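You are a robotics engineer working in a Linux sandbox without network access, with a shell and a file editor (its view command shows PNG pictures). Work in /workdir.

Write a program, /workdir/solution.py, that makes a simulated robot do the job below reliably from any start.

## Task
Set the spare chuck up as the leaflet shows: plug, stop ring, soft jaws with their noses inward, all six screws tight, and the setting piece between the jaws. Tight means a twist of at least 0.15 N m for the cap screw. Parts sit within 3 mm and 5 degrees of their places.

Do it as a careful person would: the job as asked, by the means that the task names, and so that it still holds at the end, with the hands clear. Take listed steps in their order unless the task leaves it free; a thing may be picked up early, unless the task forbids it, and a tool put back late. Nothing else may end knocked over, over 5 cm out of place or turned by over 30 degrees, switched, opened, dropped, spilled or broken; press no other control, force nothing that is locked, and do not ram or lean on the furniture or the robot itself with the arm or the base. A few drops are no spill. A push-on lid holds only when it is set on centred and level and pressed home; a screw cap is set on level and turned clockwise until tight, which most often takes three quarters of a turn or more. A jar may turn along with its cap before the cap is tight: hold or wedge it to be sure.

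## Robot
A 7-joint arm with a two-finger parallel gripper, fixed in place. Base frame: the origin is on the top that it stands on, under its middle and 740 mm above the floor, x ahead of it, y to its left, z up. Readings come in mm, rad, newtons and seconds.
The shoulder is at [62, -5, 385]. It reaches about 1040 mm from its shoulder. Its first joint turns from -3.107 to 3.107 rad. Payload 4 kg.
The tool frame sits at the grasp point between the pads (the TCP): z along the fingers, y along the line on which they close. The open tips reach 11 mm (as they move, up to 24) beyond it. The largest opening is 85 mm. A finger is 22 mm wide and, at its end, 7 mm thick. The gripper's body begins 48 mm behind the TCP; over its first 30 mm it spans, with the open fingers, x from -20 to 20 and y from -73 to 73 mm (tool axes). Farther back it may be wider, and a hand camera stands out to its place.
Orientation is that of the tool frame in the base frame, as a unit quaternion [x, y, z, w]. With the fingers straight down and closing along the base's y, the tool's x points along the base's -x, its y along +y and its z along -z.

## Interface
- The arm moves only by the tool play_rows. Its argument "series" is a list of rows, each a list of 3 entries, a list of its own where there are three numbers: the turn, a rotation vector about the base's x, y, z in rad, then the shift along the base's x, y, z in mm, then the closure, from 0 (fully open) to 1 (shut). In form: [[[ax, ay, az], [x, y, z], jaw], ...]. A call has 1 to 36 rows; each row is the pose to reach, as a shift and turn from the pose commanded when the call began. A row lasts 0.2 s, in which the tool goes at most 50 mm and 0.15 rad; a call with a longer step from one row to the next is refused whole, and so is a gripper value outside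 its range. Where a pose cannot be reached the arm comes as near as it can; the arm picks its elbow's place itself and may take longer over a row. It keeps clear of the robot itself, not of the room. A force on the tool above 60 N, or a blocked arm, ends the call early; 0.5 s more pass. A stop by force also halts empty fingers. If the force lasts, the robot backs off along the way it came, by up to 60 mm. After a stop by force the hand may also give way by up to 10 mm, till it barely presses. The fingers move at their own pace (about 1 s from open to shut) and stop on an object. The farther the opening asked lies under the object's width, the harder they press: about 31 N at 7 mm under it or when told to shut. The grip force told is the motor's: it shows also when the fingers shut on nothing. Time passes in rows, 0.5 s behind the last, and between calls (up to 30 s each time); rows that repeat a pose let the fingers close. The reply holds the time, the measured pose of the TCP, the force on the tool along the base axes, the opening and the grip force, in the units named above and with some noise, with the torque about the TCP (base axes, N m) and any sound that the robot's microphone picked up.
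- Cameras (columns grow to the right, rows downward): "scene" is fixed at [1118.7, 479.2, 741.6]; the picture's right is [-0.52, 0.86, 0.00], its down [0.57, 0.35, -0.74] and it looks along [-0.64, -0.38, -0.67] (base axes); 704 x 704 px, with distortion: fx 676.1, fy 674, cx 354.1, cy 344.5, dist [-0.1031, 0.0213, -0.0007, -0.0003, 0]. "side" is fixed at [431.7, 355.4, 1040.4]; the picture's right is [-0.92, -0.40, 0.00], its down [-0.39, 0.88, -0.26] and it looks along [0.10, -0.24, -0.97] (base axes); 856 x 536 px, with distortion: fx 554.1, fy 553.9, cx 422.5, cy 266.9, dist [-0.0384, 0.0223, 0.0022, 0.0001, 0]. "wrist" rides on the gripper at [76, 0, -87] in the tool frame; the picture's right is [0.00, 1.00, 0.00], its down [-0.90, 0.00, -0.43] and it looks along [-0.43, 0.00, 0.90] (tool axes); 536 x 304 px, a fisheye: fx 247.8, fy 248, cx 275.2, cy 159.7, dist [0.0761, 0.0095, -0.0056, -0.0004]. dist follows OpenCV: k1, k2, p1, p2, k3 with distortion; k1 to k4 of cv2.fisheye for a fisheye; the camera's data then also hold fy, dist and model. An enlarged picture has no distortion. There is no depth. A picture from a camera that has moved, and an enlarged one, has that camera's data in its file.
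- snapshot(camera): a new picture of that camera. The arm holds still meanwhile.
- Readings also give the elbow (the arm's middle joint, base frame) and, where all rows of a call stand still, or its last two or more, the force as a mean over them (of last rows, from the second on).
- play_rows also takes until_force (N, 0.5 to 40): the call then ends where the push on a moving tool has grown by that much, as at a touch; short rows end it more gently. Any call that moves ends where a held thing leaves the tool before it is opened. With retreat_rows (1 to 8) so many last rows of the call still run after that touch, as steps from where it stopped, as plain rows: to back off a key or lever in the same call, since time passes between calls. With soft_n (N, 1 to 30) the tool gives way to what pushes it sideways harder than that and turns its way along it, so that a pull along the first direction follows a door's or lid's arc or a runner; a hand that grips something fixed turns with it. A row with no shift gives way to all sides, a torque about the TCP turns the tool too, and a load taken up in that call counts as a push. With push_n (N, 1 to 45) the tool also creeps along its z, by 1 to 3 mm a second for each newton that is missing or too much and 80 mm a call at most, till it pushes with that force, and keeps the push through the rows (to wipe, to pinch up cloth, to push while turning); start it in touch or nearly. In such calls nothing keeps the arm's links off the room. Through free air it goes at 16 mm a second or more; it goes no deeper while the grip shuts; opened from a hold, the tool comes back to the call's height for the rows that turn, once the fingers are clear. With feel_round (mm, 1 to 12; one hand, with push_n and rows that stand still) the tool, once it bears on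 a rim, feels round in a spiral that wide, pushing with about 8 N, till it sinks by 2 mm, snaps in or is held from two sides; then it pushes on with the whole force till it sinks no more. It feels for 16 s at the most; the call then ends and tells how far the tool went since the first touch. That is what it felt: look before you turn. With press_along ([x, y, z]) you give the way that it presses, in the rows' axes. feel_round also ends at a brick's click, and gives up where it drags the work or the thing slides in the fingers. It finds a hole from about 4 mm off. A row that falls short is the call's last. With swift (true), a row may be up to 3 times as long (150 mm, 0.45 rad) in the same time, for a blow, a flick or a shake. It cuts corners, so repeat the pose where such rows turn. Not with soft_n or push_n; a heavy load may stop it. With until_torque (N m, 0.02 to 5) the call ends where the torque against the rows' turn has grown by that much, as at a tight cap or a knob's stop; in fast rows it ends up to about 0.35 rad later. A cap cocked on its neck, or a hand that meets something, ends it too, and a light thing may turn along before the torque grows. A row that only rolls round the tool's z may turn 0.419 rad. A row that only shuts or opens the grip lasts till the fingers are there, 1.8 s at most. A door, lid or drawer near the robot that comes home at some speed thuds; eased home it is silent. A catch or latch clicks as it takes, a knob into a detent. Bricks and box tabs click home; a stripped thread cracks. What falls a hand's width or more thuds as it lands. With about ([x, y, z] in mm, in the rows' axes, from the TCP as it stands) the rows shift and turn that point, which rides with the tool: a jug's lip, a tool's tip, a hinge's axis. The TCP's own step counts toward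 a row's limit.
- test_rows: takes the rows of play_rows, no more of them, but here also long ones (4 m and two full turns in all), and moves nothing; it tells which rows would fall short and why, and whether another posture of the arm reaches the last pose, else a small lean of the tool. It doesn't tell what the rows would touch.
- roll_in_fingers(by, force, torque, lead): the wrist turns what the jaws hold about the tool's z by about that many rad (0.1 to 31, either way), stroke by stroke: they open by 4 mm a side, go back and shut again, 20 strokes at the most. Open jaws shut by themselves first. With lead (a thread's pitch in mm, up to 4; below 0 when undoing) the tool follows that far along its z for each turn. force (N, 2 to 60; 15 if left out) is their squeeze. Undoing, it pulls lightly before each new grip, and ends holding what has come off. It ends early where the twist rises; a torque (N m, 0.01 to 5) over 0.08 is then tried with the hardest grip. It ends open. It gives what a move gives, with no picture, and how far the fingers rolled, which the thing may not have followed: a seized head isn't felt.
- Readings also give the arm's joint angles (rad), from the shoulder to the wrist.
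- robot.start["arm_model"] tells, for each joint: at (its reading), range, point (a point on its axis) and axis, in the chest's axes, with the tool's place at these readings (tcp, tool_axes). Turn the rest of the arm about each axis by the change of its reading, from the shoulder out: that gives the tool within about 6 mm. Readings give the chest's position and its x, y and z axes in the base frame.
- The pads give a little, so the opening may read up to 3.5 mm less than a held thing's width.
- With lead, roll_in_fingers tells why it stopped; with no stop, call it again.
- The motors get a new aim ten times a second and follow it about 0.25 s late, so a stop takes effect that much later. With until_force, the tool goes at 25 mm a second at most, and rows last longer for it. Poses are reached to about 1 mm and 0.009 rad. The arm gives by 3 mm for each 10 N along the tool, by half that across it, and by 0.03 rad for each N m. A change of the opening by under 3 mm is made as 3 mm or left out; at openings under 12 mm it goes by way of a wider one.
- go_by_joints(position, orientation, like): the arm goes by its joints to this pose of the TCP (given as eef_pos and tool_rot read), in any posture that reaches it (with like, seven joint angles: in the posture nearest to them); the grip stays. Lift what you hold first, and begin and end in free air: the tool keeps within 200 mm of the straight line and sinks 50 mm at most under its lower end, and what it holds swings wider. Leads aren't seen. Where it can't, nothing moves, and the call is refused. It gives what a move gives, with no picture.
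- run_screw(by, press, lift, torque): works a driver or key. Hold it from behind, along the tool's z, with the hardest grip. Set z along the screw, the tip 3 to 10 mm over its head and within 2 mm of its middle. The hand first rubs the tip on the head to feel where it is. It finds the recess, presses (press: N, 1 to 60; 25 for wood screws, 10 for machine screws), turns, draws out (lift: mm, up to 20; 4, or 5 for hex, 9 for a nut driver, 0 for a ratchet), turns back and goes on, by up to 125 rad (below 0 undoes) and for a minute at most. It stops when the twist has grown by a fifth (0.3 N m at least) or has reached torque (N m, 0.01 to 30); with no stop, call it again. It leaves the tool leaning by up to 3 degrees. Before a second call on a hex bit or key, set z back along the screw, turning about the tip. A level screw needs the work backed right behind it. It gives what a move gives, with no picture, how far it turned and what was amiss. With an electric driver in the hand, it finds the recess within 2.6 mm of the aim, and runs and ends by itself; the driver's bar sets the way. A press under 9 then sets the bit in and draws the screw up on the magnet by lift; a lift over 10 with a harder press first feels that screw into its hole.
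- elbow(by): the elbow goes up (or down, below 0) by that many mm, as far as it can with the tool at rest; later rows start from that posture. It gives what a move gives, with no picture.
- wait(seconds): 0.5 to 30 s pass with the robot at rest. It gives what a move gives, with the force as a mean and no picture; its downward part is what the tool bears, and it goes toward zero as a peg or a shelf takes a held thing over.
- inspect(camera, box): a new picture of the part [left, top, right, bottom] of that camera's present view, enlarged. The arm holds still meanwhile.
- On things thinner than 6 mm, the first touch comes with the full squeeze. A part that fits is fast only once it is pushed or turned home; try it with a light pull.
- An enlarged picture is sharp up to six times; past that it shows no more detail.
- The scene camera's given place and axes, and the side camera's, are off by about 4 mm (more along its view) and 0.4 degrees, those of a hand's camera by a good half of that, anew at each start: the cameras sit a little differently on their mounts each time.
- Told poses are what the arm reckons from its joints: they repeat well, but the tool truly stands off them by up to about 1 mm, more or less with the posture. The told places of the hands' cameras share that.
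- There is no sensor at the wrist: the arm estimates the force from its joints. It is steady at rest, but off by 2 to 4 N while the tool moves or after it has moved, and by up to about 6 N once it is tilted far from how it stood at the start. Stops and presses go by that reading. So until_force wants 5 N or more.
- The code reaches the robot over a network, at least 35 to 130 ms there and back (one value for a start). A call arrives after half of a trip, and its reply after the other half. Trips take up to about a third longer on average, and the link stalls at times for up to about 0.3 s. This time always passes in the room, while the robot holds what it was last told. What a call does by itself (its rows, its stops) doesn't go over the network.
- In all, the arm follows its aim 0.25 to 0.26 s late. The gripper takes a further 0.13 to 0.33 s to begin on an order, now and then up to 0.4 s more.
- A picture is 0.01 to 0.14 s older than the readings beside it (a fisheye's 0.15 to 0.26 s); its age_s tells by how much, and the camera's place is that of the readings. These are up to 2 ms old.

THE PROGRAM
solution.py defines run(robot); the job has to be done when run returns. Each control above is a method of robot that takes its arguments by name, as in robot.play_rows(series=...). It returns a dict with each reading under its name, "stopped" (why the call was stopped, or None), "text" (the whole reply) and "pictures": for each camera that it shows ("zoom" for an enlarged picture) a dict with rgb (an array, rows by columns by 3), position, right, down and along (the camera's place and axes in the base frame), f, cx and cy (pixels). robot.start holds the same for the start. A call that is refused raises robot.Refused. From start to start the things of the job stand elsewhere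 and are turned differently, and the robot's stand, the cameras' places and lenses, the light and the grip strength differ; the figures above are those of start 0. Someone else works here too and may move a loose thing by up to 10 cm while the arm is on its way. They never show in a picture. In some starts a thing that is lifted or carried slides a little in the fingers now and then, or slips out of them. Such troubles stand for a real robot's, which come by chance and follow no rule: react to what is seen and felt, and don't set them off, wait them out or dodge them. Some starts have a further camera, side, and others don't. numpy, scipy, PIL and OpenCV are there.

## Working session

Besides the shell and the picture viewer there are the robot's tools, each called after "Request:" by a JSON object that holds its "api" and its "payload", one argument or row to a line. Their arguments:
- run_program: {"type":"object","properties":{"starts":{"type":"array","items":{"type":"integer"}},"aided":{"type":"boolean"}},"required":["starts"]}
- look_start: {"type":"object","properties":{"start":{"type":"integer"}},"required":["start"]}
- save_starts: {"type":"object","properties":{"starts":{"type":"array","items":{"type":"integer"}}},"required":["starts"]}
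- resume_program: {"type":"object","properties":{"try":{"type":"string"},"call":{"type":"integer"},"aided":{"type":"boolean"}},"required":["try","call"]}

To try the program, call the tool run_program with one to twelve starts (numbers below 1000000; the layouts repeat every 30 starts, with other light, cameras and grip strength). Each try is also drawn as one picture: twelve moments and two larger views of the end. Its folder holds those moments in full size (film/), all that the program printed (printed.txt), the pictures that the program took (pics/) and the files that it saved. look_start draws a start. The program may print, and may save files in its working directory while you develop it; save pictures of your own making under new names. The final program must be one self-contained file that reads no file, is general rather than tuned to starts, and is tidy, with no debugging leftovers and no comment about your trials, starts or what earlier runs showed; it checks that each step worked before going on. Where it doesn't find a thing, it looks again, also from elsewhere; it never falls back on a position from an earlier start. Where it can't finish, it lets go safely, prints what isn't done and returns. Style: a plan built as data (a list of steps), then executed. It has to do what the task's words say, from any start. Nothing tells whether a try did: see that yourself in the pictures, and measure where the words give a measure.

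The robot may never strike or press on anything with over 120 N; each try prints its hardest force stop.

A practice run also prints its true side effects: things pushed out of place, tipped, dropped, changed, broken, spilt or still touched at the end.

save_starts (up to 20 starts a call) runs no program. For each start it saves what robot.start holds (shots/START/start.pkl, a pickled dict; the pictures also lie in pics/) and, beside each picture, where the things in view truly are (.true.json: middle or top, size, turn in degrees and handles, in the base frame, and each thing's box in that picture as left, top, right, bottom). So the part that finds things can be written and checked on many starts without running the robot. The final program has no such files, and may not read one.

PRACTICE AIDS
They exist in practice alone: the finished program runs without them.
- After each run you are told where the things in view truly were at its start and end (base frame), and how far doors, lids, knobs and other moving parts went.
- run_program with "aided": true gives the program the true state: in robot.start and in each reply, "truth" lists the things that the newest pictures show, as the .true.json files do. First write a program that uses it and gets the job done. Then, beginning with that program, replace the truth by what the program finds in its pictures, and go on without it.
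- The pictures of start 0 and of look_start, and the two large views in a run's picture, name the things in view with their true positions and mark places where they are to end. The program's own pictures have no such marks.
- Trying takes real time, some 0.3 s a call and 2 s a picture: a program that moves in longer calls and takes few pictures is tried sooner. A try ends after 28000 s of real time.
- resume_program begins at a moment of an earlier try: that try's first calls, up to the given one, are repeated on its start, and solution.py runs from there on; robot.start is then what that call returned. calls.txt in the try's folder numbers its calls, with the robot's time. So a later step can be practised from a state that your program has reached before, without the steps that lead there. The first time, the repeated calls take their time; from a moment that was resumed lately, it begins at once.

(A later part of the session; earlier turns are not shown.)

```bash
cd /workdir && cat src/e_finding.py
```

```text
# ---------------------------------------------------------------- finding things

BENCH_TINT = np.array([0.24, -0.26])               # log(red / green), log(blue / green)
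CASTS = np.array([0.13, 0.06, 0, -0.06, -0.12])[:, None] * (1, -1)
TINTS = {"bench": (0, 0), "steel": (-0.24, 0.27), "blue": (-0.66, 0.74), "red": (1.1, -0.1),
         "orange": (0.43, -0.48), "brass": (-0.04, -0.53), "other": (-0.55, 0.1)}
COLOURS = [*TINTS, "black"]
SURE_FIT, FAIR_FIT = 0.65, 0.45                    # shares of a thing's edges that a close picture shows in their places

# A score over 1 comes from a close look. A thing that has `fallen` may lie in any way.
Sighting = namedtuple("Sighting", "stance pose score fallen", defaults=[False])


def bench_colour(tints, greens):
    """The tint and the brightness of the bench: of the large brownish areas it is the warmest, warmer than the floor."""
    for tint in BENCH_TINT + CASTS:
        for _ in range(4):
            near = np.linalg.norm(tints - tint, axis=2) < 0.07
            if near.mean() < 0.04:
                break
            tint = np.median(tints[near], axis=0)
        else:
            return tint, np.median(greens[near])
    return BENCH_TINT, np.log(95)


def colour_map(view):
    """Names each pixel's colour, judged against the bench's in the same picture."""
    light = np.log(cv2.GaussianBlur(view.rgb.astype(np.float32), (0, 0), 0.8) + 4)
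    tints = light[..., [0, 2]] - light[..., 1:2]
    bench, brightness = bench_colour(tints[::4, ::4], light[::4, ::4, 1])
    names = np.argmin([np.linalg.norm(tints - bench - tint, axis=2) for tint in TINTS.values()], axis=0)
    dark = np.isin(names, [COLOURS.index("steel"), COLOURS.index("other")]) & (light[..., 1] < brightness - 0.3)
    return np.where(dark, COLOURS.index("black"), names)


def share(view, points, colour):
    """Which part of the points, along their last but one axis, has that colour in the picture."""
    pixels = view.project(points)
    columns, rows = np.moveaxis(np.clip(pixels.round(), 0, view.size - 1).astype(int), -1, 0)
    shown = view.shows(pixels, 0)
    return ((view.colours[rows, columns] == COLOURS.index(colour)) & shown).sum(axis=-1) / np.maximum(shown.sum(axis=-1), 0.6 * shown.shape[-1])


def colour_score(view, stance, places, yaw):
    """How well the colours fit the thing standing on the bench at each of the places."""
    top, rim, ground = (places[:, None] + points @ rot(yaw * Z).T for points in (stance.top, stance.rim, stance.ground))
    return share(view, top, stance.colour) * (1 - share(view, rim, stance.colour)) * np.minimum(share(view, ground, "bench") / 0.3, 1)


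def in_sight(view, points, screens):
    return view.shows(view.project(points)) & unhidden(points, view.eye, [*view.screens, *screens])


def yaws(stance, step):
    span = 2 * np.pi / stance.turns
    count = max(1, round(span / step))
    return (np.arange(count) - count // 2) * span / count


def under_colour(view, colour, height, step, centre, reach):
    """Places on the bench, near the centre, over which that colour would lie if it were at that height."""
    pixels = np.argwhere(view.colours[::2, ::2] == COLOURS.index(colour))[:, ::-1] * 2.0
    places = np.unique((view.on_plane(pixels, height) / step).round(), axis=0) * (step, step, 0)
    return places[np.linalg.norm((places - centre)[:, :2], axis=1) < reach]


def colour_peaks(view, stance, centre, reach, screens):
    """Level poses at which the colours suggest the thing, the likeliest first."""
    step, height = stance.half.min() / 3, stance.top[:, 2].mean()
    places = under_colour(view, stance.colour, height, step, centre, reach)
    places = places[in_sight(view, places + height * Z, screens)]
    if not len(places):
        return []
    turns = yaws(stance, 15 * DEG)
    scores = np.array([colour_score(view, stance, places, yaw) for yaw in turns])
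    best, peaks = scores.max(axis=0), []
    while len(peaks) < 8 and best.max() > 0.25:
        at = best.argmax()
        peaks.append(level(*places[at], turns[scores[:, at].argmax()]))
        best[np.linalg.norm(places - places[at], axis=1) < 1.2 * stance.half.max()] = 0
    return peaks


def pin_down(view, stance, guess, reach, screens=(), turning=True):
    """The best fit of a resting thing's edges within some reach of a guessed level pose."""
    blur = max(0.8, reach / 6, 1.5 / view.scale(guess[:3, 3]))
    turns = yaws(stance, min(2 * blur / stance.half.max(), 0.2)) if turning else [0.0]
    guesses = best_guesses(view, stance.shape, [guess @ level(0, 0, 0, yaw) @ stance.rest for yaw in turns],
                           grid(X, Y, reach, blur / 1.5), blur, [*view.screens, *screens], keep=4)
    fit = best_fit(refine(view, stance.shape, start, screens=screens) for start in guesses)
    if stance is SCREW_IN_BLOCK and fit.quality < SURE_FIT:
        return best_fit([fit, refine(view, stance.shape, fit.pose, IN_A_HOLE, screens=screens)])
    return fit


def footing(stance, place):
    """The level pose under a resting thing."""
    frame = place @ inverse(stance.rest)
    return level(*frame[:3, 3], heading(frame[:3, 0]))


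def sightings(view, stance, centre, reach, screens=()):
    """Where the picture shows things in this stance, the surest first."""
    found = []
    for peak in colour_peaks(view, stance, centre, reach, screens):
        fit = pin_down(view, stance, peak, 0.6 * stance.half.min() + 3, screens)
        foot = footing(stance, fit.pose)
        score = fit.quality * colour_score(view, stance, foot[None, :3, 3], heading(foot[:3, 0]))[0]
        found.append(Sighting(stance, fit.pose, score))
    return sorted(found, key=lambda sighting: -sighting.score)


def find_leaflet(view, centre):
    """The leaflet's pose and how well its drawings and its lower edge fit there."""
    anchor = LEAFLET_SPOTS[0][1][0]
    places = under_colour(view, "brass", anchor[2], 4, centre, 600)
    best = Fit(None, 0.0)
    for yaw in np.arange(0, 360, 1.5) * DEG if len(places) else ():
        origins = places - rot(yaw * Z) @ (anchor * (1, 1, 0))
        scores = np.prod([(share(view, origins[:, None] + spots @ rot(yaw * Z).T, colour) + 0.2) / 1.2
                          for colour, spots in LEAFLET_SPOTS], axis=0)
        if scores.max() > best.quality:
            best = Fit(level(*origins[scores.argmax()], yaw), scores.max())
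    return best


def fit_in_fingers(view, shape, expected, tool):
    """Fits a held thing, which may have slid and turned in the plane of the pads."""
    across, closing, along = tool[:3, :3].T
    guesses = [turned(expected, degrees * DEG * closing, carry(tool, 15 * Z)) for degrees in np.arange(-16, 16.1, 2)]
    slides = grid(across, along, max(14, shape.radius / 3), 1.0)
    guesses = [expected, *best_guesses(view, shape, guesses, slides, 1.2, view.screens, keep=2)]

    def credibility(fit):
        slide = np.linalg.norm(carry(fit.pose, shape.middle) - carry(expected, shape.middle))
        return fit.quality - (0.25 * slide + 5 * gap(fit.pose, expected)[1]) / shape.radius

    fits = [refine(view, shape, guess, IN_THE_PADS, tool[:3, :3]) for guess in guesses]
    return max(fits, key=lambda fit: credibility(fit) + 0.06 * (fit is fits[0]))


def likeliest_slide(view, point, shift, depth_doubt):
    """Weighs the shift that one picture shows: its depth is in doubt, and a held thing mostly slides downward."""
    ray, likely = unit(point - view.eye), np.diag([0.5, 0.5, 4.0]) ** 2
    return likely @ np.linalg.solve(likely + 0.3 ** 2 * np.eye(3) + depth_doubt ** 2 * np.outer(ray, ray), shift)


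def shank_shows(view, place, screens):
    """Whether something dark lies across the bright jaw round the head of a screw that should stand in it."""
    points = carry(place, circle(30 * Z, 11, 36)[0])
    points = points[in_sight(view, points, [*SCREW.bodies(place), *screens])]
    if len(points) < 12:
        return False
    tones = np.sort(sample(view.tones, view.project(points)).mean(axis=-1).ravel())
    return tones[1] < 0.47 * np.median(tones)


def anchor(sighting):
    return carry(sighting.pose, sighting.stance.anchor)


def edge_peaks(view, stance, centre, reach, bodies):
    """Sightings of the thing on the bench or on top of a body, wherever its colour and its edges suggest it."""
    step, scale = np.clip(stance.half.min() / 4, 1.6, 3), view.scale(centre)
    rest = shifted(stance.rest, -carry(stance.rest, stance.anchor) * (1, 1, 0))
    places = centre * (1, 1, 0) + grid(X, Y, reach, step)
    places[:, 2] = terrain(places, bodies)
    anchors = places + carry(rest, stance.anchor)
    gaps = np.ones((1 + int(stance.half.min() * scale),) * 2, np.uint8)
    coloured = cv2.morphologyEx((view.colours == COLOURS.index(stance.colour)).astype(np.uint8), cv2.MORPH_CLOSE, gaps)
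    likely = np.concatenate([sample(coloured, pixels) for pixels in np.array_split(view.project(anchors), 16)]) > 0
    likely &= places[:, 2] < stance.ceiling
    places = places[likely][in_sight(view, anchors[likely], bodies)]
    field, found = view.edge_field(1.3 * step * scale), []
    tiles = (places / 50).round()
    for tile in np.unique(tiles, axis=0):
        own = places[(tiles == tile).all(axis=1)]
        guesses = [level(*own.mean(axis=0), yaw) @ rest for yaw in yaws(stance, 2.5 * step / stance.half.max())]
        scores = np.array([edge_scores(view, field, stance.shape, guess, own - own.mean(axis=0), most=90) for guess in guesses])
        turn, at = np.unravel_index(scores.argmax(), scores.shape)
        found.append(Sighting(stance, shifted(guesses[turn], own[at] - own.mean(axis=0)), scores.max()))
    return found


def attitudes(shape, step=15 * DEG):
    """Turns that cover all the ways in which the shape may lie."""
    angles = []
    for tip in np.arange(0, np.pi + 0.01, step):
        spins = np.linspace(0, 2 * np.pi, 1 if shape.round else max(1, round(2 * np.pi * np.sin(tip) / step)), endpoint=False)
        angles += [(yaw, tip, spin) for yaw in np.arange(0, 2 * np.pi - 0.01, step) for spin in spins]
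    return Rotation.from_euler("ZYZ", angles).as_matrix()


def daylight(shape, place, bodies):
    """The gap under a thing in that pose; below zero where it would stick in the bench or in a body."""
    points = carry(place, shape.points)
    return min(points[:, 2].min(), clearance(points, bodies), clearance(carry(place, [shape.middle]), bodies))


def blackness(view, place, screens):
    """How much the picture looks like a screw in that pose: colourless, and far darker than its surroundings."""
    middle = carry(place, SCREW.middle)
    sight_lines = middle - view.eye + grid(*rot(swing(Z, unit(middle - view.eye))).T[:2], 20, 1)
    points = view.eye + 0.94 * sight_lines
    covered = ~unhidden(view.eye + 1.3 * sight_lines, view.eye, SCREW.bodies(place))
    parts = [points[part & in_sight(view, points, screens)] for part in (covered, ~covered)]
    if min(map(len, parts)) < 10:
        return 0.0
    inside, outside = (np.median(sample(view.rgb, view.project(part)), axis=0) + 4.0 for part in parts)
    too_light = inside.mean() / outside.mean() - (0.75 if abs(place[2, 2]) > 0.7 else 0.5)
    too_coloured = abs(np.log(inside[0] / inside[2])) - 0.5
    return np.clip(1 - 2 * max(too_light, too_coloured), 0, 1)


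def plausibility(view, shape, place, bodies):
    """How far a fit in that pose can be trusted; half of the thing's edges have to show."""
    shown, whole = (len(shape.visible(place, view.eye, screens)[0]) for screens in ([*view.screens, *bodies], ()))
    return min(2 * shown / max(whole, 1), 1.0) * (blackness(view, place, bodies) if shape is SCREW else 1.0)


def level_fit(view, sighting, bodies):
    """The thing near the sighting, in whichever stance it fits best as it rests on a level top."""
    pixel, found = view.project(anchor(sighting)[None]), []
    supports = {round(footing(sighting.stance, sighting.pose)[2, 3]), round(float(terrain(anchor(sighting), bodies)))}
    for stance, support in itertools.product(stances_of(sighting.stance.name), supports):
        rest = shifted(stance.rest, -carry(stance.rest, stance.anchor) * (1, 1, 0))
        place = view.on_plane(pixel, support + carry(rest, stance.anchor)[2])[0]
        guesses = [level(*place[:2], support, yaw) @ rest for yaw in yaws(stance, 4 / stance.half.max())]
        fit = best_fit(refine(view, stance.shape, guess, screens=bodies)
                       for guess in best_guesses(view, stance.shape, guesses, grid(X, Y, 11, 1.3), 2.0, view.screens))
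        rests = support < stance.ceiling and abs(daylight(stance.shape, fit.pose, bodies)) < 2
        found.append(Sighting(stance, fit.pose, fit.quality * rests * plausibility(view, stance.shape, fit.pose, bodies)))
    return max(found, key=lambda seen: seen.score)


def resting_fit(view, shape, place, bodies, blur):
    """Fits a thing in any attitude, at the depth at which it touches what it lies on."""
    ray = unit(carry(place, shape.middle) - view.eye)
    for reaches in ((2 * blur, 2 * blur, blur), (2.0, 1.2), (0.7, 0.5)):
        fit = refine(view, shape, place, AT_ONE_DEPTH, rot(swing(Z, ray)), bodies, reaches)
        place = fit.pose
        for step in (16, 8, 4, 2, 1, 0.5, 0.25):
            place = shifted(place, np.sign(daylight(shape, place, bodies)) * step * ray)
    like_a_hole = shape is SCREW and abs(place[:3, 2] @ ray) > 0.94 and abs(place[2, 2]) > 0.65
    return Fit(place, fit.quality * (gap(place, fit.pose)[0] < 4 and not like_a_hole) * plausibility(view, shape, place, bodies))


def nearest_stance(name, place):
    """The stance from which a thing in this pose leans least, and the pose of the same look that goes with it."""
    options = []
    for stance in stances_of(name):
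        for alike in (place, place @ stance.shape.half_turn):
            spin = heading(alike[2, :3]) - heading(stance.rest[2, :3]) if stance.shape.round else 0
            options.append((stance, alike @ level(0, 0, 0, spin)))
    return max(options, key=lambda option: option[1][2, :3] @ option[0].rest[2, :3])


def leaning_fit(view, sighting, bodies, guesses):
    """The thing near the sighting, however it leans; its stance is the one that comes nearest."""
    shape = sighting.stance.shape
    fit = best_fit(resting_fit(view, shape, guess, bodies, 2.0) for guess in guesses)
    if fit.quality < SURE_FIT + 0.1:
        blur = 1 + shape.radius / 18
        guesses = [pose(anchor(sighting) - axes @ sighting.stance.anchor, axes) for axes in attitudes(shape)]
        guesses = best_guesses(view, shape, guesses, grid(*view.pose[:3, :2].T, 5 * blur, blur), blur, keep=10)
        fit = best_fit([fit, *(resting_fit(view, shape, guess, bodies, blur) for guess in guesses)])
    return Sighting(*nearest_stance(sighting.stance.name, fit.pose), fit.quality)


def identify(view, sighting, bodies):
    """How the thing near a sighting lies: flat on a level top, unless another way fits clearly better."""
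    flat = level_fit(view, sighting, bodies)
    leaning = leaning_fit(view, sighting, bodies, [sighting.pose, flat.pose]) if flat.score < SURE_FIT + 0.1 else flat
    return leaning if leaning.score > flat.score + 0.1 else flat
```

```bash
cd /workdir && cat src/c_vision.py src/b_things.py
```

```text
# ---------------------------------------------------------------- pictures

def camera_pose(picture):
    axes = np.array([picture["right"], picture["down"], picture["along"]]).T
    return pose(picture["position"], rot(rotvec(axes)))


def raw_pixels(picture, points):
    """Where points, given in the camera's frame, lie in its own distorted picture."""
    matrix = np.array([[picture["f"], 0, picture["cx"]], [0, picture.get("fy", picture["f"]), picture["cy"]], [0, 0, 1]])
    project = cv2.fisheye.projectPoints if picture.get("model") == "fisheye" else cv2.projectPoints
    distortion = np.array(picture.get("dist", np.zeros(4)), float)
    return project(np.reshape(points, (-1, 1, 3)), np.zeros(3), np.zeros(3), matrix, distortion)[0].reshape(-1, 2)


def sample(image, pixels):
    flat = np.ascontiguousarray(pixels, np.float32).reshape(-1, pixels.shape[-2], 2)
    values = cv2.remap(image, flat, None, cv2.INTER_LINEAR, borderMode=cv2.BORDER_REPLICATE)
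    return values.reshape(pixels.shape[:-1] + image.shape[2:])


class View:
    """A picture without distortion, with the pose of its camera and the parts of the hand that hide things in it."""

    def __init__(self, picture):
        self.pose, self.screens = camera_pose(picture), []
        self.focal = np.array([picture["f"], picture.get("fy", picture["f"])])
        self.centre = np.array([picture["cx"], picture["cy"]]) - 0.5
        self.rgb = np.ascontiguousarray(picture["rgb"])
        if "dist" in picture:
            matrix = np.vstack([np.c_[np.diag(self.focal), self.centre], Z])
            self.rgb = cv2.undistort(self.rgb, matrix, np.array(picture["dist"], float))
        self.size = np.array(self.rgb.shape[1::-1])
        self.tones = cv2.GaussianBlur(16 * np.sqrt(self.rgb.astype(np.float32)), (0, 0), 0.9)

    def colours(self):
        return colour_map(self)

    @property
    def eye(self):
        return self.pose[:3, 3]

    def project(self, points):
        local = (points - self.eye) @ self.pose[:3, :3]
        return local[..., :2] / np.maximum(local[..., 2:], 1.0) * self.focal + self.centre

    def on_plane(self, pixels, height):
        rays = np.c_[(pixels - self.centre) / self.focal, np.ones(len(pixels))] @ self.pose[:3, :3].T
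        return self.eye + rays * (height - self.eye[2]) / np.minimum(rays[:, 2:], -1e-3)

    def shows(self, pixels, margin=2):
        return ((pixels > margin) & (pixels < self.size - 1 - margin)).all(axis=-1)

    def scale(self, point):
        """Pixels to the mm at that point."""
        return self.focal[0] / max((point - self.eye) @ self.pose[:3, 2], 1.0)

    def normals(self, points, tangents):
        along = unit(self.project(points + 0.1 * tangents) - self.project(points))
        return along[..., ::-1] * (-1, 1)

    def edge_field(self, blur):
        """For each pixel a tensor that gives the strength, up to about 1, of an edge in any direction."""
        smooth = cv2.GaussianBlur(self.tones, (0, 0), max(0.5 * blur, 0.3))
        gx, gy = (cv2.Sobel(smooth, cv2.CV_32F, *order, scale=max(blur, 2.0) / 16) for order in ((1, 0), (0, 1)))
        tensor = np.dstack([(gx * gx).sum(axis=2), (gx * gy).sum(axis=2), (gy * gy).sum(axis=2)])
        return tensor / (tensor[..., :1] + tensor[..., 2:] + 12.0 ** 2)

    def nearest_edges(self, points, tangents, reach):
        """Searches across each model edge; gives the pixel found, the normal, and whether an edge is there."""
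        pixels, normals = self.project(points), self.normals(points, tangents)
        count = max(4, int(2 * reach * self.scale(points.mean(axis=0))))
        steps = 0.5 * np.arange(-count - 2, count + 3)
        across = pixels[:, None] + steps[:, None] * normals[:, None]
        along = (normals[:, ::-1] * (1, -1))[:, None]
        profile = sum(sample(self.tones, across + side * along) for side in (-1.5, 0, 1.5)) / 3
        slope = np.linalg.norm(profile[:, 2:] - profile[:, :-2], axis=2)
        before, peak, after, steps = slope[:, :-2], slope[:, 1:-1], slope[:, 2:], steps[2:-2]
        worth = np.where((peak >= before) & (peak > after), np.sqrt(peak), 0) * (1 - 0.6 * (steps / steps[-1]) ** 2)
        best = np.arange(len(points)), worth.argmax(axis=1)
        bend = np.minimum(before[best] - 2 * peak[best] + after[best], -1e-6)
        offset = steps[best[1]] + np.clip(0.25 * (before[best] - after[best]) / bend, -0.5, 0.5)
        found = (worth[best] > 0) & (peak[best] > 2.5) & self.shows(pixels)
        return pixels + offset[:, None] * normals, normals, found


Fit = namedtuple("Fit", "pose quality")
ON_A_TOP = np.array([20, 20, 0.01, 0.0005, 0.0005, 0.5])
NEARLY_LEVEL = np.array([3, 3, 2, 0.03, 0.03, 0.05])
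IN_A_HOLE = np.array([3, 3, 0.01, 0.1, 0.1, 0.01])
AT_ONE_DEPTH = np.array([20, 20, 0.01, 0.5, 0.5, 0.5])
IN_THE_PADS = np.array([3, 0.5, 3, 0.01, 0.1, 0.01])


def edge_scores(view, field, shape, guess, shifts, screens=(), most=160):
    """How well the shape's edges fall on those of the field, for each shift from the guessed pose."""
    points, tangents = shape.visible(guess, view.eye, screens)
    if len(points) < 8:
        return np.zeros(len(shifts))
    stride = 1 + len(points) // most
    points, tangents = carry(guess, points[::stride]), tangents[::stride] @ guess[:3, :3].T
    u, v = view.normals(points, tangents).T
    pixels = view.project(points + shifts[:, None])
    tensor = sample(field, pixels)
    across = tensor[..., 0] * u * u + 2 * tensor[..., 1] * u * v + tensor[..., 2] * v * v
    return ((1.5 * across - 0.5 * (tensor[..., 0] + tensor[..., 2])) * view.shows(pixels)).mean(axis=1)


def best_guesses(view, shape, guesses, shifts, blur, screens=(), keep=3):
    """Tries each guessed pose at each shift and gives those whose edges fall best on the picture's."""
    field = view.edge_field(blur * view.scale(carry(guesses[0], shape.middle)))
    scores = np.array([edge_scores(view, field, shape, guess, shifts, screens) for guess in guesses])
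    return [shifted(guesses[at], shifts[scores[at].argmax()]) for at in np.argsort(-scores.max(axis=1))[:keep]]


def grid(first, second, reach, step):
    """Shifts that cover a disc in the plane of two directions."""
    steps = step * np.arange(-int(reach / step), int(reach / step) + 1)
    return np.array([a * first + b * second for a in steps for b in steps if np.hypot(a, b) <= reach + 1e-6])


def softened(misses, scale):
    """Residuals in which stray edges count for little."""
    return np.sign(misses) * scale * np.sqrt(np.log1p((misses / scale) ** 2))


def refine(view, shape, guess, freedom=ON_A_TOP, axes=np.eye(3), screens=(), reaches=(2.0, 1.2, 0.7, 0.5)):
    """Fits the shape's edges to the picture. Freedom: how far it may shift along and turn about the axes."""
    pivot = carry(guess, shape.middle)
    scale = view.scale(pivot)
    grain = max(1.0, 3.0 / scale)
    change, quality = np.zeros(6), 0.0

    def moved(by):
        return shifted(turned(guess, axes @ by[3:], pivot), axes @ by[:3])

    def misses(by):
        return ((view.project(carry(moved(by), points[found])) - pixels[found]) * normals[found]).sum(axis=1) / scale

    for reach in reaches:
        place = moved(change)
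        points, tangents = shape.visible(place, view.eye, [*view.screens, *screens])
        if len(points) < 20:
            return Fit(place, 0.0)
        pixels, normals, found = view.nearest_edges(carry(place, points), tangents @ place[:3, :3].T, reach * grain)
        change = least_squares(lambda by: np.append(softened(misses(by), 0.25 * reach * grain), 0.4 * by / freedom), change,
                               x_scale=[1, 1, 1, 0.03, 0.03, 0.03], max_nfev=8).x
        quality = (np.abs(misses(change)) < 0.25 * grain).sum() / len(points)
    return Fit(moved(change), quality)


def best_fit(fits):
    return max(fits, key=lambda fit: fit.quality)

# ---------------------------------------------------------------- the things of the job

FACE, MASTER_TOP, JAW_TOP = 70.0, 79.0, 107.0      # heights on the chuck
JAW_RADIUS = 58.0                                  # from the chuck's axis to the middle of a seated jaw
JAW_HOLES = (-12.0, 16.0)                          # along a jaw, whose nose points to -x
THIRDS = [2 * np.pi * k / 3 for k in range(3)]
BLOCK_HOLES = [(x, y) for x in (-32, 0, 32) for y in (-18, 18)]
HOLE_FLOOR = 6.0                                   # of the holes in the screw block and in the key's stand


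def thrice(marks):
    return [(points @ rot(third * Z).T, tangents @ rot(third * Z).T) for third in THIRDS for points, tangents in marks]


def arc(radius, height, start, end):
    points, tangents = circle((0, 0, height), radius, 90)
    kept = slice(round(start / 4), round(end / 4))
    return points[kept], tangents[kept]


def rounded_box(low, high, radius):
    bulges = [unit(np.array(way, float)) for way in itertools.product((0, 1), repeat=3) if any(way)]
    return np.vstack([box(np.add(low, radius * (1 - bulge)), np.subtract(high, radius * (1 - bulge))) for bulge in bulges])


CHUCK_BODIES = [lathe((85, 10), (85, FACE - 2), (83, FACE))] + [
    box((JAW_RADIUS - 30, -15, FACE), (JAW_RADIUS + 30, 15, MASTER_TOP)) @ rot(third * Z).T for third in THIRDS]
CHUCK_MARKS = ([circle((JAW_RADIUS + x, 0, MASTER_TOP), 4.0, 20) for x in JAW_HOLES]
               + [line((JAW_RADIUS + a, y, MASTER_TOP), (JAW_RADIUS + b, y, MASTER_TOP), 3)
                  for y in (-15, 15) for a, b in ((-28, -3), (8, 29))]
               + [line((JAW_RADIUS + 30, 5 * y, MASTER_TOP), (JAW_RADIUS + 30, 15 * y, MASTER_TOP), 3) for y in (-1, 1)]
               + [circle((-66.1, 0, FACE + 0.5), 3.85, 16), arc(83, FACE, 20, 100)])
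CHUCK = Shape(CHUCK_BODIES, thrice(CHUCK_MARKS + [arc(24, FACE, 0, 120)]), outlined=0)
PLATE = Shape([box((-100, -100, 0), (100, 100, 10)), CHUCK_BODIES[0]], spacing=5)
BLOCK = Shape([box((-57.8, -31.8, 0), (57.8, 31.8, 20))], spacing=3)
BLOCK_MARGIN = Solid(box((-46, -35.8, 0), (46, 35.8, 14)))     # the fingers need this much room along the block's foot
KEY_STAND = Shape([box((-28.2, -22.2, 0), (28.2, 22.2, 40))], [circle((0, 0, 40), 4.6, 20)])
PLUG = Shape([lathe((22.5, 0), (23, 0.5), (23, 15.5), (22.5, 16)), lathe((8, 16), (8, 29), (7, 30), sides=24)])
RING = Shape([lathe((24, 0), (25, 1), (25, 15), (24, 16))], [circle((0, 0, 16), 9.3)], [circle((0, 0, 0), 9.3)], symmetry=X)
JAW = Shape([prism([(x, side * y) for x, y in ((29.85, 14.85), (-21.9, 14.85), (-29.85, 6.9)) for side in (1, -1)], 0.15, 27.85)],
            [circle((x, 0, 28), 7.8) for x in JAW_HOLES], [circle((x, 0, 0), 4.5, 16) for x in JAW_HOLES])
SCREW = Shape([lathe((6.5, 25), (6.5, 32.7), sides=32), lathe((3, 0), (4, 1), (4, 25), sides=24)],
              [circle((0, 0, 33), 3.3, 18)], spacing=1.0)
PIECE = Shape([lathe((26.25, 0), (27.75, 1.5), (27.75, 38.5), (26.25, 40))], symmetry=X)
KEY = Shape([rounded_box((-37.8, -8.85, 94), (37.8, 8.85, 116), 4.3), lathe((3.46, 0), (3.46, 94), sides=6)],
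            creases=False, symmetry=Z)

# Behind the leaflet stand cartons and a wall; they are given in the bench's frame, whose y points to the front edge.
BACKDROP = [Solid(box((-900, -400, 0), (900, -250, 100))), Solid(box((-900, -700, 0), (900, -400, 1200)))]
FRONT_MARGIN = 170.0                               # nothing is carried nearer to the front edge than this y

# The leaflet is a leaning board; its origin lies in the middle of its lower edge.
LEAFLET = Solid([(x, y, z) for x in (-215, 215) for y, z in ((-4, 0), (130, 268), (195, 0))])
LEAFLET_DOUBT = 16.0                               # how much further back than it is sighted it may stand
LEAFLET_SPOTS = [(colour, np.array([(x, z / 2, z) for x, z in spots])) for colour, spots in (
    ("brass", [(-50, 66), (-60, 64), (-40, 64), (152, 57), (-15, 112), (51, 81)]),
    ("red", [(50, 184), (36, 184), (64, 184), (85, 231)]),
    ("steel", [(x, z) for x in range(-200, 201, 40) for z in (5, 120)]))] + [
    ("bench", np.array([(x, -10, 0) for x in range(-200, 201, 20)]))]

# The pads close on `point` of a thing across `width`, with their lowest corner `depth` below that point.
# `ways` are the headings of the closing line on the thing as it rests, or None where any will do.
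# `lean` is how far the fingers may lean from the vertical, in degrees.
Grip = namedtuple("Grip", "point width depth ways lean", defaults=[54])
ACROSS, ALONG = (np.pi / 2, -np.pi / 2), (0, np.pi)

# However a thing leans, the pads can close on `point` across `width`, along `axis` or, where that is None, from any side
# of its z. Their ends should go `reach` beyond that point, and may stay `spare` short of that.
Pinch = namedtuple("Pinch", "point axis width reach spare")
PINCHES = {
    "screw": [Pinch((0, 0, 29), None, 13, 4.5, 2.5), Pinch((0, 0, 16.5), Z, 33, 3, 3.5), *[Pinch((0, 0, z), None, 8, 3, 1.3) for z in (14, 4)]],
    "plug": [Pinch((0, 0, 8), None, 46, 5, 2), Pinch((0, 0, 25), None, 16, 4, 2), Pinch((0, 0, 8), Z, 16, -11, 6), Pinch((0, 0, 15), Z, 30, 3, 5)],
    "stop ring": [Pinch((0, 0, 8), None, 50, 5, 2), Pinch((0, 0, 8), Z, 16, -11, 8)],
    "soft jaw": [*[Pinch((x, 0, 14), axis, width, 2, 9) for x in (0, -14, 18) for axis, width in ((Y, 30), (Z, 28))], Pinch((0, 0, 14), X, 60, 2, 7)],
    "setting piece": [*[Pinch((0, 0, z), None, 55, 5, 2) for z in (20, 8, 32)], Pinch((0, 0, 20), Z, 40, 0, 15)],
    "key": [*[Pinch((x, 0, 105), axis, width, 6, 6) for x in (0, 24, -24) for axis, width in ((Y, 18), (Z, 22))],
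            Pinch((0, 0, 105), X, 76, 6, 6), *[Pinch((0, 0, z), None, 6.5, 3, 1.5) for z in (78, 55, 32)]],
}


class Stance:
    """One way in which a thing rests.

    `turns` counts the turns about the vertical that leave its look as it was; `tipped` is its turn from upright, in degrees.
    It is looked for on tops up to the height `ceiling`, by the colour at its `anchor`, which is mostly where it is gripped.
    """

    def __init__(self, name, shape, colour, turns, grips=(), tipped=(0, 0, 0), floor=0.0, ceiling=125, anchor=None):
        self.name, self.shape, self.colour, self.turns, self.grips = name, shape, colour, turns, grips
        self.quarters, self.ceiling = round(np.linalg.norm(tipped) / 90), ceiling
        axes = rot(np.multiply(tipped, DEG))
        corners = shape.corners @ axes.T
        low, high = corners.min(axis=0), corners.max(axis=0)
        self.rest = pose((*-(low + high)[:2] / 2, floor - low[2]), axes)
        self.half = (high - low)[:2] / 2
        self.anchor = np.array(anchor or (grips[0].point if grips else shape.middle), float)
        self.top = self.seen_from_above()
        spokes = circle((0, 0, 0), 1)[0]
        reach = (carry(self.rest, shape.corners) @ spokes.T).max(axis=0)[:, None]
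        self.rim = spokes * (1.2 * reach + 3) + self.top[:, 2].mean() * Z
        self.ground = spokes * (reach + 25)

    def seen_from_above(self):
        """Points spread over the upper surface."""
        points = np.array([(x, y, 0) for x in np.linspace(-0.8, 0.8, 7) for y in np.linspace(-0.75, 0.75, 5)]) * (*self.half, 0)
        heights = terrain(points, self.shape.bodies(self.rest))
        return (points + heights[:, None] * Z)[heights > 0]


CHUCK_BODY = Stance("chuck", Shape(CHUCK_BODIES[:1], spacing=5), "steel", np.inf, floor=10)
CHUCK_BODY.rim, CHUCK_BODY.ground = circle((0, 0, 0), 135)[0], circle((0, 0, 0), 170)[0]       # clear of its plate
WHOLE_CHUCK = Stance("chuck", CHUCK, "steel", 3, floor=10)
BASE_PLATE = Stance("base plate", PLATE, "black", 4)
SCREW_BLOCK = Stance("screw block", BLOCK, "blue", 2)
STAND = Stance("key stand", KEY_STAND, "blue", 2)
KEY_IN_STAND = Stance("key", KEY, "orange", 2, [Grip((0, 0, 105), 18, 21, ACROSS, lean=0)], floor=HOLE_FLOOR)
SCREW_IN_BLOCK = Stance("screw", SCREW, "black", np.inf, [Grip((0, 0, 29.5), 13, 5, None)], floor=HOLE_FLOOR)
AS_LAID_OUT = [
    Stance("setting piece", PIECE, "brass", np.inf, [Grip((0, 0, 32), 55, 9, None)]),
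    Stance("stop ring", RING, "red", np.inf, [Grip((0, 0, 11), 50, 6, None)]),
    Stance("soft jaw", JAW, "steel", 1, [Grip((1, 0, 18), 30, 12, ACROSS), Grip((0, 0, 20), 60, 9, ALONG)]),
    Stance("plug", PLUG, "black", np.inf, [Grip((0, 0, 24), 16, 6.5, None), Grip((0, 0, 11), 46, 6, None)]),
]
TOPPLED = [
    Stance("setting piece", PIECE, "brass", 2, [Grip((0, 0, 22), 55, 14, ACROSS), Grip((0, 0, 20), 40, 10, ALONG)], (0, 90, 0)),
    Stance("stop ring", RING, "red", 2, [Grip((0, 0, 10), 50, 12, ACROSS), Grip((-16, 0, 8), 16, 7, ALONG)], (0, 90, 0)),
    *[Stance("soft jaw", JAW, "steel", 1, [Grip((0, 0, 18), 60, 10, ALONG), Grip((1, 0, 14), 28, 10, ACROSS)], (side, 0, 0)) for side in (90, -90)],
    Stance("soft jaw", JAW, "steel", 1, [Grip((0, 0, 18), 30, 12, ACROSS)], (0, 90, 0)),
    Stance("soft jaw", JAW, "steel", 1, [Grip((0, 0, 12), 60, 10, ALONG), Grip((1, 0, 12), 30, 10, ACROSS)], (180, 0, 0)),
    Stance("plug", PLUG, "black", 1, [Grip((0, 0, 10), 46, 12, ACROSS)], (0, 90, 0)),
    *[Stance("plug", PLUG, "black", 1, [Grip((0, 0, 8), 46, 10, ACROSS)], (0, angle, 0)) for angle in (137, 180)],
    Stance("screw", SCREW, "black", 1, [Grip((0, 0, 29), 13, 5, ACROSS), Grip((0, 0, 16.5), 33, 3, ALONG, lean=30),
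                                        Grip((0, 0, 23), 13, 4.4, ACROSS, lean=6), Grip((0, 0, 35), 13, 5.6, ACROSS, lean=6),
                                        Grip((0, 0, 10), 8, 3.6, ACROSS, lean=12), Grip((0, 0, 0), 8, 2.8, ACROSS, lean=0)], (0, 84, 0)),
    Stance("key", KEY, "orange", 1, [Grip((0, 0, 105), 76, 7, ALONG), Grip((0, 0, 75), 6.5, 5, ALONG, lean=18),
                                     *[Grip((x, 0, 105), 22, 7, ACROSS) for x in (-22, 22)], Grip((0, 0, 45), 6.5, 4, ALONG, lean=18)], (87, 0, 0)),
    Stance("screw", SCREW, "black", np.inf, [Grip((0, 0, 29.5), 13, 5, None)], ceiling=25),
    Stance("screw", SCREW, "black", np.inf, [Grip((0, 0, 7), 8, 7, None)], (180, 0, 0), ceiling=25),
    Stance("key", KEY, "orange", 2, [Grip((0, 0, 22), 6.5, 10, None)], (180, 0, 0), ceiling=25, anchor=(0, 0, 105)),
]


def stances_of(name):
    """The ways in which a thing may rest on a level top."""
    return [stance for stance in AS_LAID_OUT + TOPPLED if stance.name == name]
```

```bash
cd /workdir && cat src/g_handling.py
```

```text
# ---------------------------------------------------------------- handling

Load = namedtuple("Load", "stance hold")
OFFSETS = 0.9 * np.array([0 * X, X, -X, Y, -Y, 2 * X, -2 * X])


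class Mover:
    """Moves the hand and its load over the bench."""

    def __init__(self, robot):
        self.arm = Arm(robot)
        self.home = self.arm.aim
        self.bench = Bench(level(*self.home[:2, 3], 0))
        self.load = None
        self.astray = None                         # the last known place of a thing that has gone missing

    @property
    def held(self):
        """The pose of what the fingers hold."""
        return self.arm.tool @ inverse(self.load.hold.tool)

    def correct_hold(self, tool):
        """Takes in that the tool has this pose in the frame of the held thing."""
        self.load = self.load._replace(hold=self.load.hold._replace(tool=tool))

    def check_grip(self):
        if self.load and self.arm.opening < self.load.hold.width - 4:
            (stance, hold), self.astray, self.load = self.load, carry(self.held, self.load.stance.anchor), None
            self.arm.grip(hold.width + 7)
            raise Slip(f"the {stance.name} slipped out of the fingers")

    def expect_free(self, stopped):
        """Checks that a move met nothing and lost nothing."""
        if stopped:
            self.arm.rest()
        self.check_grip()
        if stopped:
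            raise Trouble(f"the arm was stopped: {stopped}")

    def outline(self):
        """Points all over the hand and its load, in the tool frame."""
        points = hand_points(self.arm.opening)
        if self.load:
            points = np.vstack([points, carry(inverse(self.load.hold.tool), self.load.stance.shape.points[::3])])
        return points

    def raised(self, tool, height, nearly=False):
        """The pose drawn back until the hand and its load are at that height, or None if that cannot be done.

        With `nearly` it will do if the arm comes as near to it as it can.
        """
        points, bodies, linkage = self.outline(), self.bench.obstacles(), self.arm.linkage
        rise = height - carry(tool, points)[:, 2].min()
        if rise <= 2 or nearly:
            return tool if rise <= 2 else shifted(tool, rise * Z)
        inward = unit((linkage.shoulder - tool[:3, 3]) * (1, 1, 0))
        room = min(clearance(carry(tool, points), bodies) - 1, 5)
        for way in (Z, -tool[:3, 2], Z + 0.5 * inward, Z - 0.5 * inward):
            path = [shifted(tool, share * rise * way / max(way[2], 0.3)) for share in (0.25, 0.5, 0.75, 1)]
            if all(linkage.posture(step) is not None and clearance(carry(step, points), bodies) > room for step in path):
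                return path[-1]
        return None

    def free_between(self, first, last):
        """Whether a move from one set of joint angles to another keeps clear of everything."""
        points, bodies, linkage = self.outline(), self.bench.obstacles(), self.arm.linkage
        least = min(POLE_GAP, linkage.pole_gap(*linkage.links(first)[:2])) - 10
        for joints in np.linspace(first, last, 6 + int(25 * np.abs(last - first).max())):
            hand = carry(linkage.forward(joints), points)
            if hand[:, 2].min() < 44 or clearance(hand, bodies) < 10 or linkage.pole_gap(*linkage.links(joints)[:2]) < least:
                return False
        return True

    def ways(self, goal):
        """Ways to a pose or to one over it, the lowest and plainest first: where to rise to, and where to go from there."""
        halts = [pose(carry(self.bench.frame, (0, 60, 280)), hand_axes(yaw * DEG)) for yaw in range(0, 360, 60)]
        for nearly, between_ends in itertools.product((False, True), ([[]], [[halt] for halt in halts])):
            for height in (0, CARRYING_HEIGHT, 70, 100, 128, 150, 180, 230, 290, 350):
                start, end = self.raised(self.arm.aim, height, nearly), self.raised(goal, height)
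                if start is not None and end is not None:
                    yield from ((start, [*halt, end]) for halt in between_ends)

    def cross(self, goal):
        """Goes to a pose, or to one over it, no higher than it takes to pass what stands between; tells whether it could."""
        arm = self.arm
        for start, poses in self.ways(goal):
            postures = [arm.linkage.posture(tool) for tool in poses]
            if all(joints is not None for joints in postures) and all(
                    map(self.free_between, [arm.linkage.follow(arm.joints, start), *postures], postures)):
                if start is not arm.aim:
                    self.expect_free(arm.move(start))
                for tool, joints in zip(poses, postures):
                    self.expect_free(arm.swing_to(tool, joints))
                return True
        return False

    def travel(self, goal):
        if not self.cross(goal):
            raise Trouble("there is no free way for the hand")
        if gap(self.arm.aim, goal)[0] > 0.01:
            self.expect_free(self.arm.move(goal, rests=1))

    def bring(self, goal):
        """Travels with a load, low and over bare bench as far as may be, so that it would land flat if it slipped."""
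        arm, (stance, hold) = self.arm, self.load
        middle = carry(inverse(hold.tool), stance.shape.middle)
        start, end = carry(arm.aim, middle), carry(goal, middle)
        if np.linalg.norm((end - start)[:2]) > 80 and carry(self.held, stance.shape.corners)[:, 2].min() < 80:
            for place in self.bench.route(start, end, stance.half.max(), arm.linkage):
                height = CARRYING_HEIGHT - carry(goal, self.outline())[:, 2].min()
                halt = shifted(goal, (place - end) * (1, 1, 0) + height * Z)
                if arm.linkage.posture(halt, spare=15) is not None:
                    self.cross(halt)
        self.travel(goal)

    def overlook(self, point, distance):
        """A wide picture of the bench round a point, from the hand's camera; None if the arm cannot get there."""
        arm, bodies, options = self.arm, self.bench.obstacles(), []
        for tilt, yaw in itertools.product((25, 10, 40, -5), range(0, 360, 30)):
            camera = pose(axes=hand_axes(yaw * DEG, tilt * DEG)) @ arm.mount
            tool = pose(point - distance * camera[:3, 2], camera[:3, :3]) @ inverse(arm.mount)
            joints = arm.linkage.posture(tool, spare=15)
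            if joints is not None and clearance(carry(tool, hand_points(85)), bodies, 25) >= 25:
                options.append((np.abs(joints - arm.joints).max() + abs(tilt - 25) / 10, tool))
        for _, tool in sorted(options, key=lambda option: option[0])[:12:4]:
            with contextlib.suppress(Trouble):
                self.travel(tool)
                arm.grip(85)
                return arm.look(point, 0.65 * distance)
        return None


class Handler(Mover):
    """Finds, takes and sets down things."""

    def __init__(self, robot):
        super().__init__(robot)
        self.missing = {}                          # for each name, the last places where such a thing was lost
        self.hemmed_in = []                        # sightings that the hand cannot get at just now
        self.tried = []                            # poses for a grip or a push that were aimed at since the last thing was fitted

    def close_look(self, sighting):
        return self.arm.look(carry(sighting.pose, sighting.stance.shape.middle), sighting.stance.shape.radius + 18)

    def search(self, name, point, distance):
        """Looks round a point from above and notes the thing if it is there, however it lies."""
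        bench, bodies = self.bench, self.bench.bodies()
        point = np.array([*point[:2], min(terrain(point, bodies), FACE)])
        wide = self.overlook(point, distance)
        if wide is None:
            return
        for hole in bench.free_holes(name):
            if np.linalg.norm((anchor(hole) - point)[:2]) < 90:
                fit = pin_down(self.close_look(hole), hole.stance, footing(hole.stance, hole.pose), 5, bodies)
                if fit.quality > SURE_FIT:
                    bench.note(Sighting(hole.stance, fit.pose, 1 + fit.quality))
                    return
        peaks = [peak for stance in stances_of(name) for peak in edge_peaks(wide, stance, point, 0.6 * distance, bodies)]
        tried, best = [], Sighting(None, None, FAIR_FIT)
        for peak in sorted(peaks, key=lambda peak: np.linalg.norm((anchor(peak) - point)[:2]) / 1500 - peak.score):
            if len(tried) == 7 or best.score > SURE_FIT + 0.1:
                break
            if bench.is_news(wide, peak) and all(np.linalg.norm((anchor(peak) - other)[:2]) > 16 for other in tried):
                tried.append(anchor(peak))
                view = self.close_look(peak)
                found = identify(view, peak, bodies)
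                found = found._replace(score=found.score - 0.12 * bench.doubts(found) * (found.score < SURE_FIT + 0.1))
                if found.score > best.score and bench.is_news(view, found):
                    best = found
        if best.stance:
            bench.note(best._replace(score=1 + best.score, fallen=True))

    def lookouts(self, name):
        """Points from which to look for a thing: where one was lost, its holder, then all over the bench."""
        lost = self.missing.get(name, [])[::-1] + [anchor(hole) for hole in self.bench.free_holes(name)[:1]]
        spread = [carry(self.bench.frame, (x, y, 0)) for x in (0, 170, -170, 340, -340) for y in (130, -100)]
        return lost + sorted(spread, key=lambda point: min((np.linalg.norm(point - place) for place in lost), default=0))

    def dislodge(self, sighting):
        """Pushes a thing that the fingers cannot get round into the open."""
        arm = self.arm
        push = choose_push(arm.linkage, sighting, self.bench.obstacles(without=[sighting]), self.tried)
        if push:
            start, end = push
            self.tried.append(start)
            arm.grip(0)
            self.travel(backed(start, STAND_OFF))
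            self.bench.forget(sighting)
            if not arm.feel_to(start):
                arm.feel_to(end, force=10)
            self.astray = anchor(sighting) + (arm.tool - start)[:3, 3]
            self.expect_free(arm.move(backed(arm.aim, STAND_OFF)))

    def candidates(self, name):
        """Sightings of the thing, for as long as more can be found; one that has gone astray is sought first."""
        lookouts, pushes, self.hemmed_in = self.lookouts(name), 3, []
        while True:
            if self.astray is not None:
                point, self.astray = self.astray, None
                self.missing[name] = [place for place in self.missing.get(name, []) if np.linalg.norm(place - point) > 60] + [point]
                self.search(name, point, 280)
            known = [seen for seen in self.bench.known(name) if not among(seen, self.hemmed_in)]
            if known:
                yield known[0]
            elif self.hemmed_in and pushes:
                pushes -= 1
                self.dislodge(self.hemmed_in.pop(0))
            elif lookouts:
                self.search(name, lookouts.pop(0), 340)
            else:
                return

    def disown(self, sighting):
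        """Takes in that the thing is not as it was sighted."""
        self.bench.mistakes.append(sighting)
        self.astray = anchor(sighting)

    def examine(self, sighting):
        """A close look at a sighting, which is corrected, or dropped if the thing is not there."""
        stance, view = sighting.stance, self.close_look(sighting)
        self.bench.forget(sighting)
        bodies, fallen = self.bench.bodies(), sighting.fallen or stance in TOPPLED
        fit = pin_down(view, stance, footing(stance, sighting.pose), min(stance.half.min() + 1, 14), bodies)
        found = Sighting(stance, fit.pose, fit.quality)
        if found.score < 0.85 if fallen else FAIR_FIT < found.score < SURE_FIT:
            found = max(found, identify(view, sighting, bodies), key=lambda seen: seen.score + 0.05 * (seen is found))
        if found.score < FAIR_FIT or not self.bench.is_news(view, found):
            self.disown(sighting)
            return None
        found = found._replace(score=1 + found.score, fallen=fallen)
        self.bench.note(found)
        return found

    def plan_hold(self, sighting, seat, failed):
        """The thing's pose, a hold on it and the most direct target that the hold serves, or None."""
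        arm, bench, bodies = self.arm, self.bench, self.bench.obstacles(without=[sighting])

        def leads_on(target):
            there = Sighting(target.stance, target.place, 0)
            return choose_hold(arm.linkage, there, bench.advances(there, seat, arm.linkage), bodies, arm.aim) is not None

        direct, indirect = bench.advances(sighting, seat, arm.linkage), filter(leads_on, bench.clearings(sighting, arm.linkage))
        uncertain = sighting.stance.quarters and (bench.doubts(sighting) or anchor(sighting)[2] > FACE)
        targets = itertools.chain(indirect, direct) if uncertain else itertools.chain(direct, indirect)
        return (choose_hold(arm.linkage, sighting, targets, bodies, arm.aim, failed)
                or choose_hold(arm.linkage, sighting, bench.open_places(sighting, arm.linkage), bodies, arm.aim, failed, makeshift=True))

    def approach(self, sighting, seat):
        """Brings the open hand over a thing. Gives its exact sighting, a hold and the target served, or None."""
        arm, failed = self.arm, self.tried
        for looks in range(5):
            plan = self.plan_hold(sighting, seat, failed)
            if plan is None:
                self.hemmed_in.append(sighting)
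                return None
            place, hold, target = plan
            stand_off, self.tried = backed(place @ hold.tool, STAND_OFF), [*failed, place @ hold.tool]
            distance, angle = gap(arm.aim, stand_off)
            if looks and distance < 20 * looks and angle < 20 * DEG:
                self.bench.forget(sighting)
                return sighting._replace(pose=place), hold, target
            self.travel(stand_off)
            arm.grip(hold.opening)
            sighting = self.examine(sighting)
            if sighting is None:
                return None
        self.bench.forget(sighting)
        return None

    def take(self, sighting, hold):
        arm, stance = self.arm, sighting.stance
        tool = sighting.pose @ hold.tool
        if abs(arm.opening - hold.opening) > 3:
            arm.grip(hold.opening)
        if gap(arm.aim, backed(tool, STAND_OFF))[1] > 3 * DEG:
            self.expect_free(arm.move(backed(tool, STAND_OFF)))
        touched = arm.feel_to(backed(tool, 32), tool)
        if not touched:
            arm.grip(0)
        if touched or not -3.5 < arm.opening - hold.width < 2:
            arm.grip(hold.opening)
            arm.move(backed(tool, STAND_OFF))
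            self.disown(sighting)
            raise Trouble(f"the fingers did not get hold of the {stance.name}")
        self.load = Load(stance, hold._replace(tool=hold.tool @ pose((inverse(tool) @ arm.tool)[:3, 3] * (1, 0, 1))))
        lowest = carry(sighting.pose, stance.shape.corners)[:, 2].min()
        self.expect_free(arm.move(shifted(tool, np.clip(CARRYING_HEIGHT - lowest, 25, 40) * Z), speed=75))

    def fetch(self, name, seat):
        """Gets a thing of that name into the fingers, held so that it can be put on the seat."""
        if self.load and best_variant(self.arm.linkage, seat, self.load.hold, self.bench.obstacles()) is not None:
            return seat
        if self.load:
            self.put_aside()
        for sighting in itertools.islice(self.candidates(name), 12):
            found = self.approach(sighting, seat)
            if found:
                sighting, hold, target = found
                self.take(sighting, hold)
                if target.place is seat.place:
                    return target
                self.bench.note(Sighting(target.stance, self.set_down(target), 2, True))
        raise NotFound(f"no {name} was found that the hand can take")

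    def put_aside(self):
        """Sets what the fingers hold down on a free spot."""
        linkage, (stance, hold) = self.arm.linkage, self.load
        for spot, other in itertools.product(self.bench.free_spots(Sighting(stance, self.held, 0), linkage), stances_of(stance.name)):
            target = Seat(other, level(*spot) @ other.rest, 24, 6, 6, 8)
            if best_variant(linkage, target, hold, self.bench.obstacles()) is not None:
                self.bench.note(Sighting(other, self.set_down(target), 2, True))
                return

    def check_hold(self):
        """Measures how the thing lies in the fingers."""
        arm, stance = self.arm, self.load.stance
        view = arm.look(carry(self.held, stance.shape.middle), stance.shape.radius + 12)
        self.check_grip()
        fit, point = fit_in_fingers(view, stance.shape, self.held, arm.tool), carry(self.held, stance.anchor)
        if fit.quality > FAIR_FIT:
            turn = rotvec((fit.pose @ inverse(self.held))[:3, :3])
            slide = likeliest_slide(view, point, carry(fit.pose, stance.anchor) - point, 45 / stance.shape.radius)
            place = shifted(turned(self.held, turn if np.linalg.norm(turn) > 2.5 * DEG else turn / 2, point), slide)
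            self.correct_hold(inverse(place) @ arm.tool)

    def set_down(self, seat):
        """Puts what the fingers hold on the seat and lets go. Gives the pose meant."""
        arm, (stance, hold) = self.arm, self.load
        place = best_variant(arm.linkage, seat, hold, self.bench.obstacles())
        if place is None:
            raise Trouble(f"the {stance.name} is not held so that it can be set down")

        def over(height, offset=np.zeros(3)):
            tool = shifted(place, height * Z) @ self.load.hold.tool
            return shifted(tool, rot((heading(tool[:3, 1]) - np.pi / 2) * Z) @ offset)

        try:
            self.bring(over(seat.entry + 13))
            for offset in OFFSETS:
                if stance is not KEY_IN_STAND:
                    self.check_hold()
                if arm.linkage.posture(over(seat.drop), spare=-2) is None:
                    raise Trouble(f"the {stance.name} has turned in the fingers")
                self.expect_free(arm.move(over(seat.entry + 13, offset), over(seat.entry + 4, offset), speed=40, rests=1))
                arm.feel_to(over(seat.drop or -2.5, offset), force=8, speed=15)
                self.check_grip()
                if (self.held - place)[2, 3] < seat.drop + seat.play:
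                    break
                self.expect_free(arm.move(over(seat.entry + 13, offset), rests=1))
            else:
                raise Trouble(f"the {stance.name} does not go into its place")
        except Slip:
            if np.linalg.norm((self.astray - carry(place, stance.anchor))[:2]) > 15:
                raise
        self.load = self.astray = None
        arm.grip(hold.width + 7)
        self.expect_free(arm.move(shifted(arm.aim, STAND_OFF * Z), rests=1))
        return place

    def confirm(self, seat, place):
        """Checks that a thing that was set down sits in its place; if it does not, it counts as loose again."""
        arm, shape, bodies = self.arm, seat.stance.shape, self.bench.bodies()
        for lift in (0, 25):
            if lift:
                self.expect_free(arm.move(shifted(arm.aim, lift * Z)))
                arm.grip(85)
            view = self.close_look(Sighting(seat.stance, place, 1))
            guesses = [place, *best_guesses(view, shape, [place], grid(X, Y, 5, 0.7), 1.0, [*view.screens, *bodies])]
            fit = best_fit(refine(view, shape, guess, NEARLY_LEVEL, screens=bodies) for guess in guesses)
            miss, ray = (fit.pose - place)[:3, 3], unit(place[:3, 3] - view.eye)
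            near = np.linalg.norm(miss - 0.6 * (miss @ ray) * ray) < seat.play
            upright = angle_between(fit.pose[:3, 2], Z) < 3 * DEG and not (shape is SCREW and shank_shows(view, place, bodies))
            if fit.quality > FAIR_FIT and near and upright:
                self.bench.fitted.append(Sighting(seat.stance, place, 2))
                self.tried = []
                return
        self.bench.note(Sighting(seat.stance, place, 2, True))
        raise Trouble(f"the {seat.stance.name} does not sit in its place")
```

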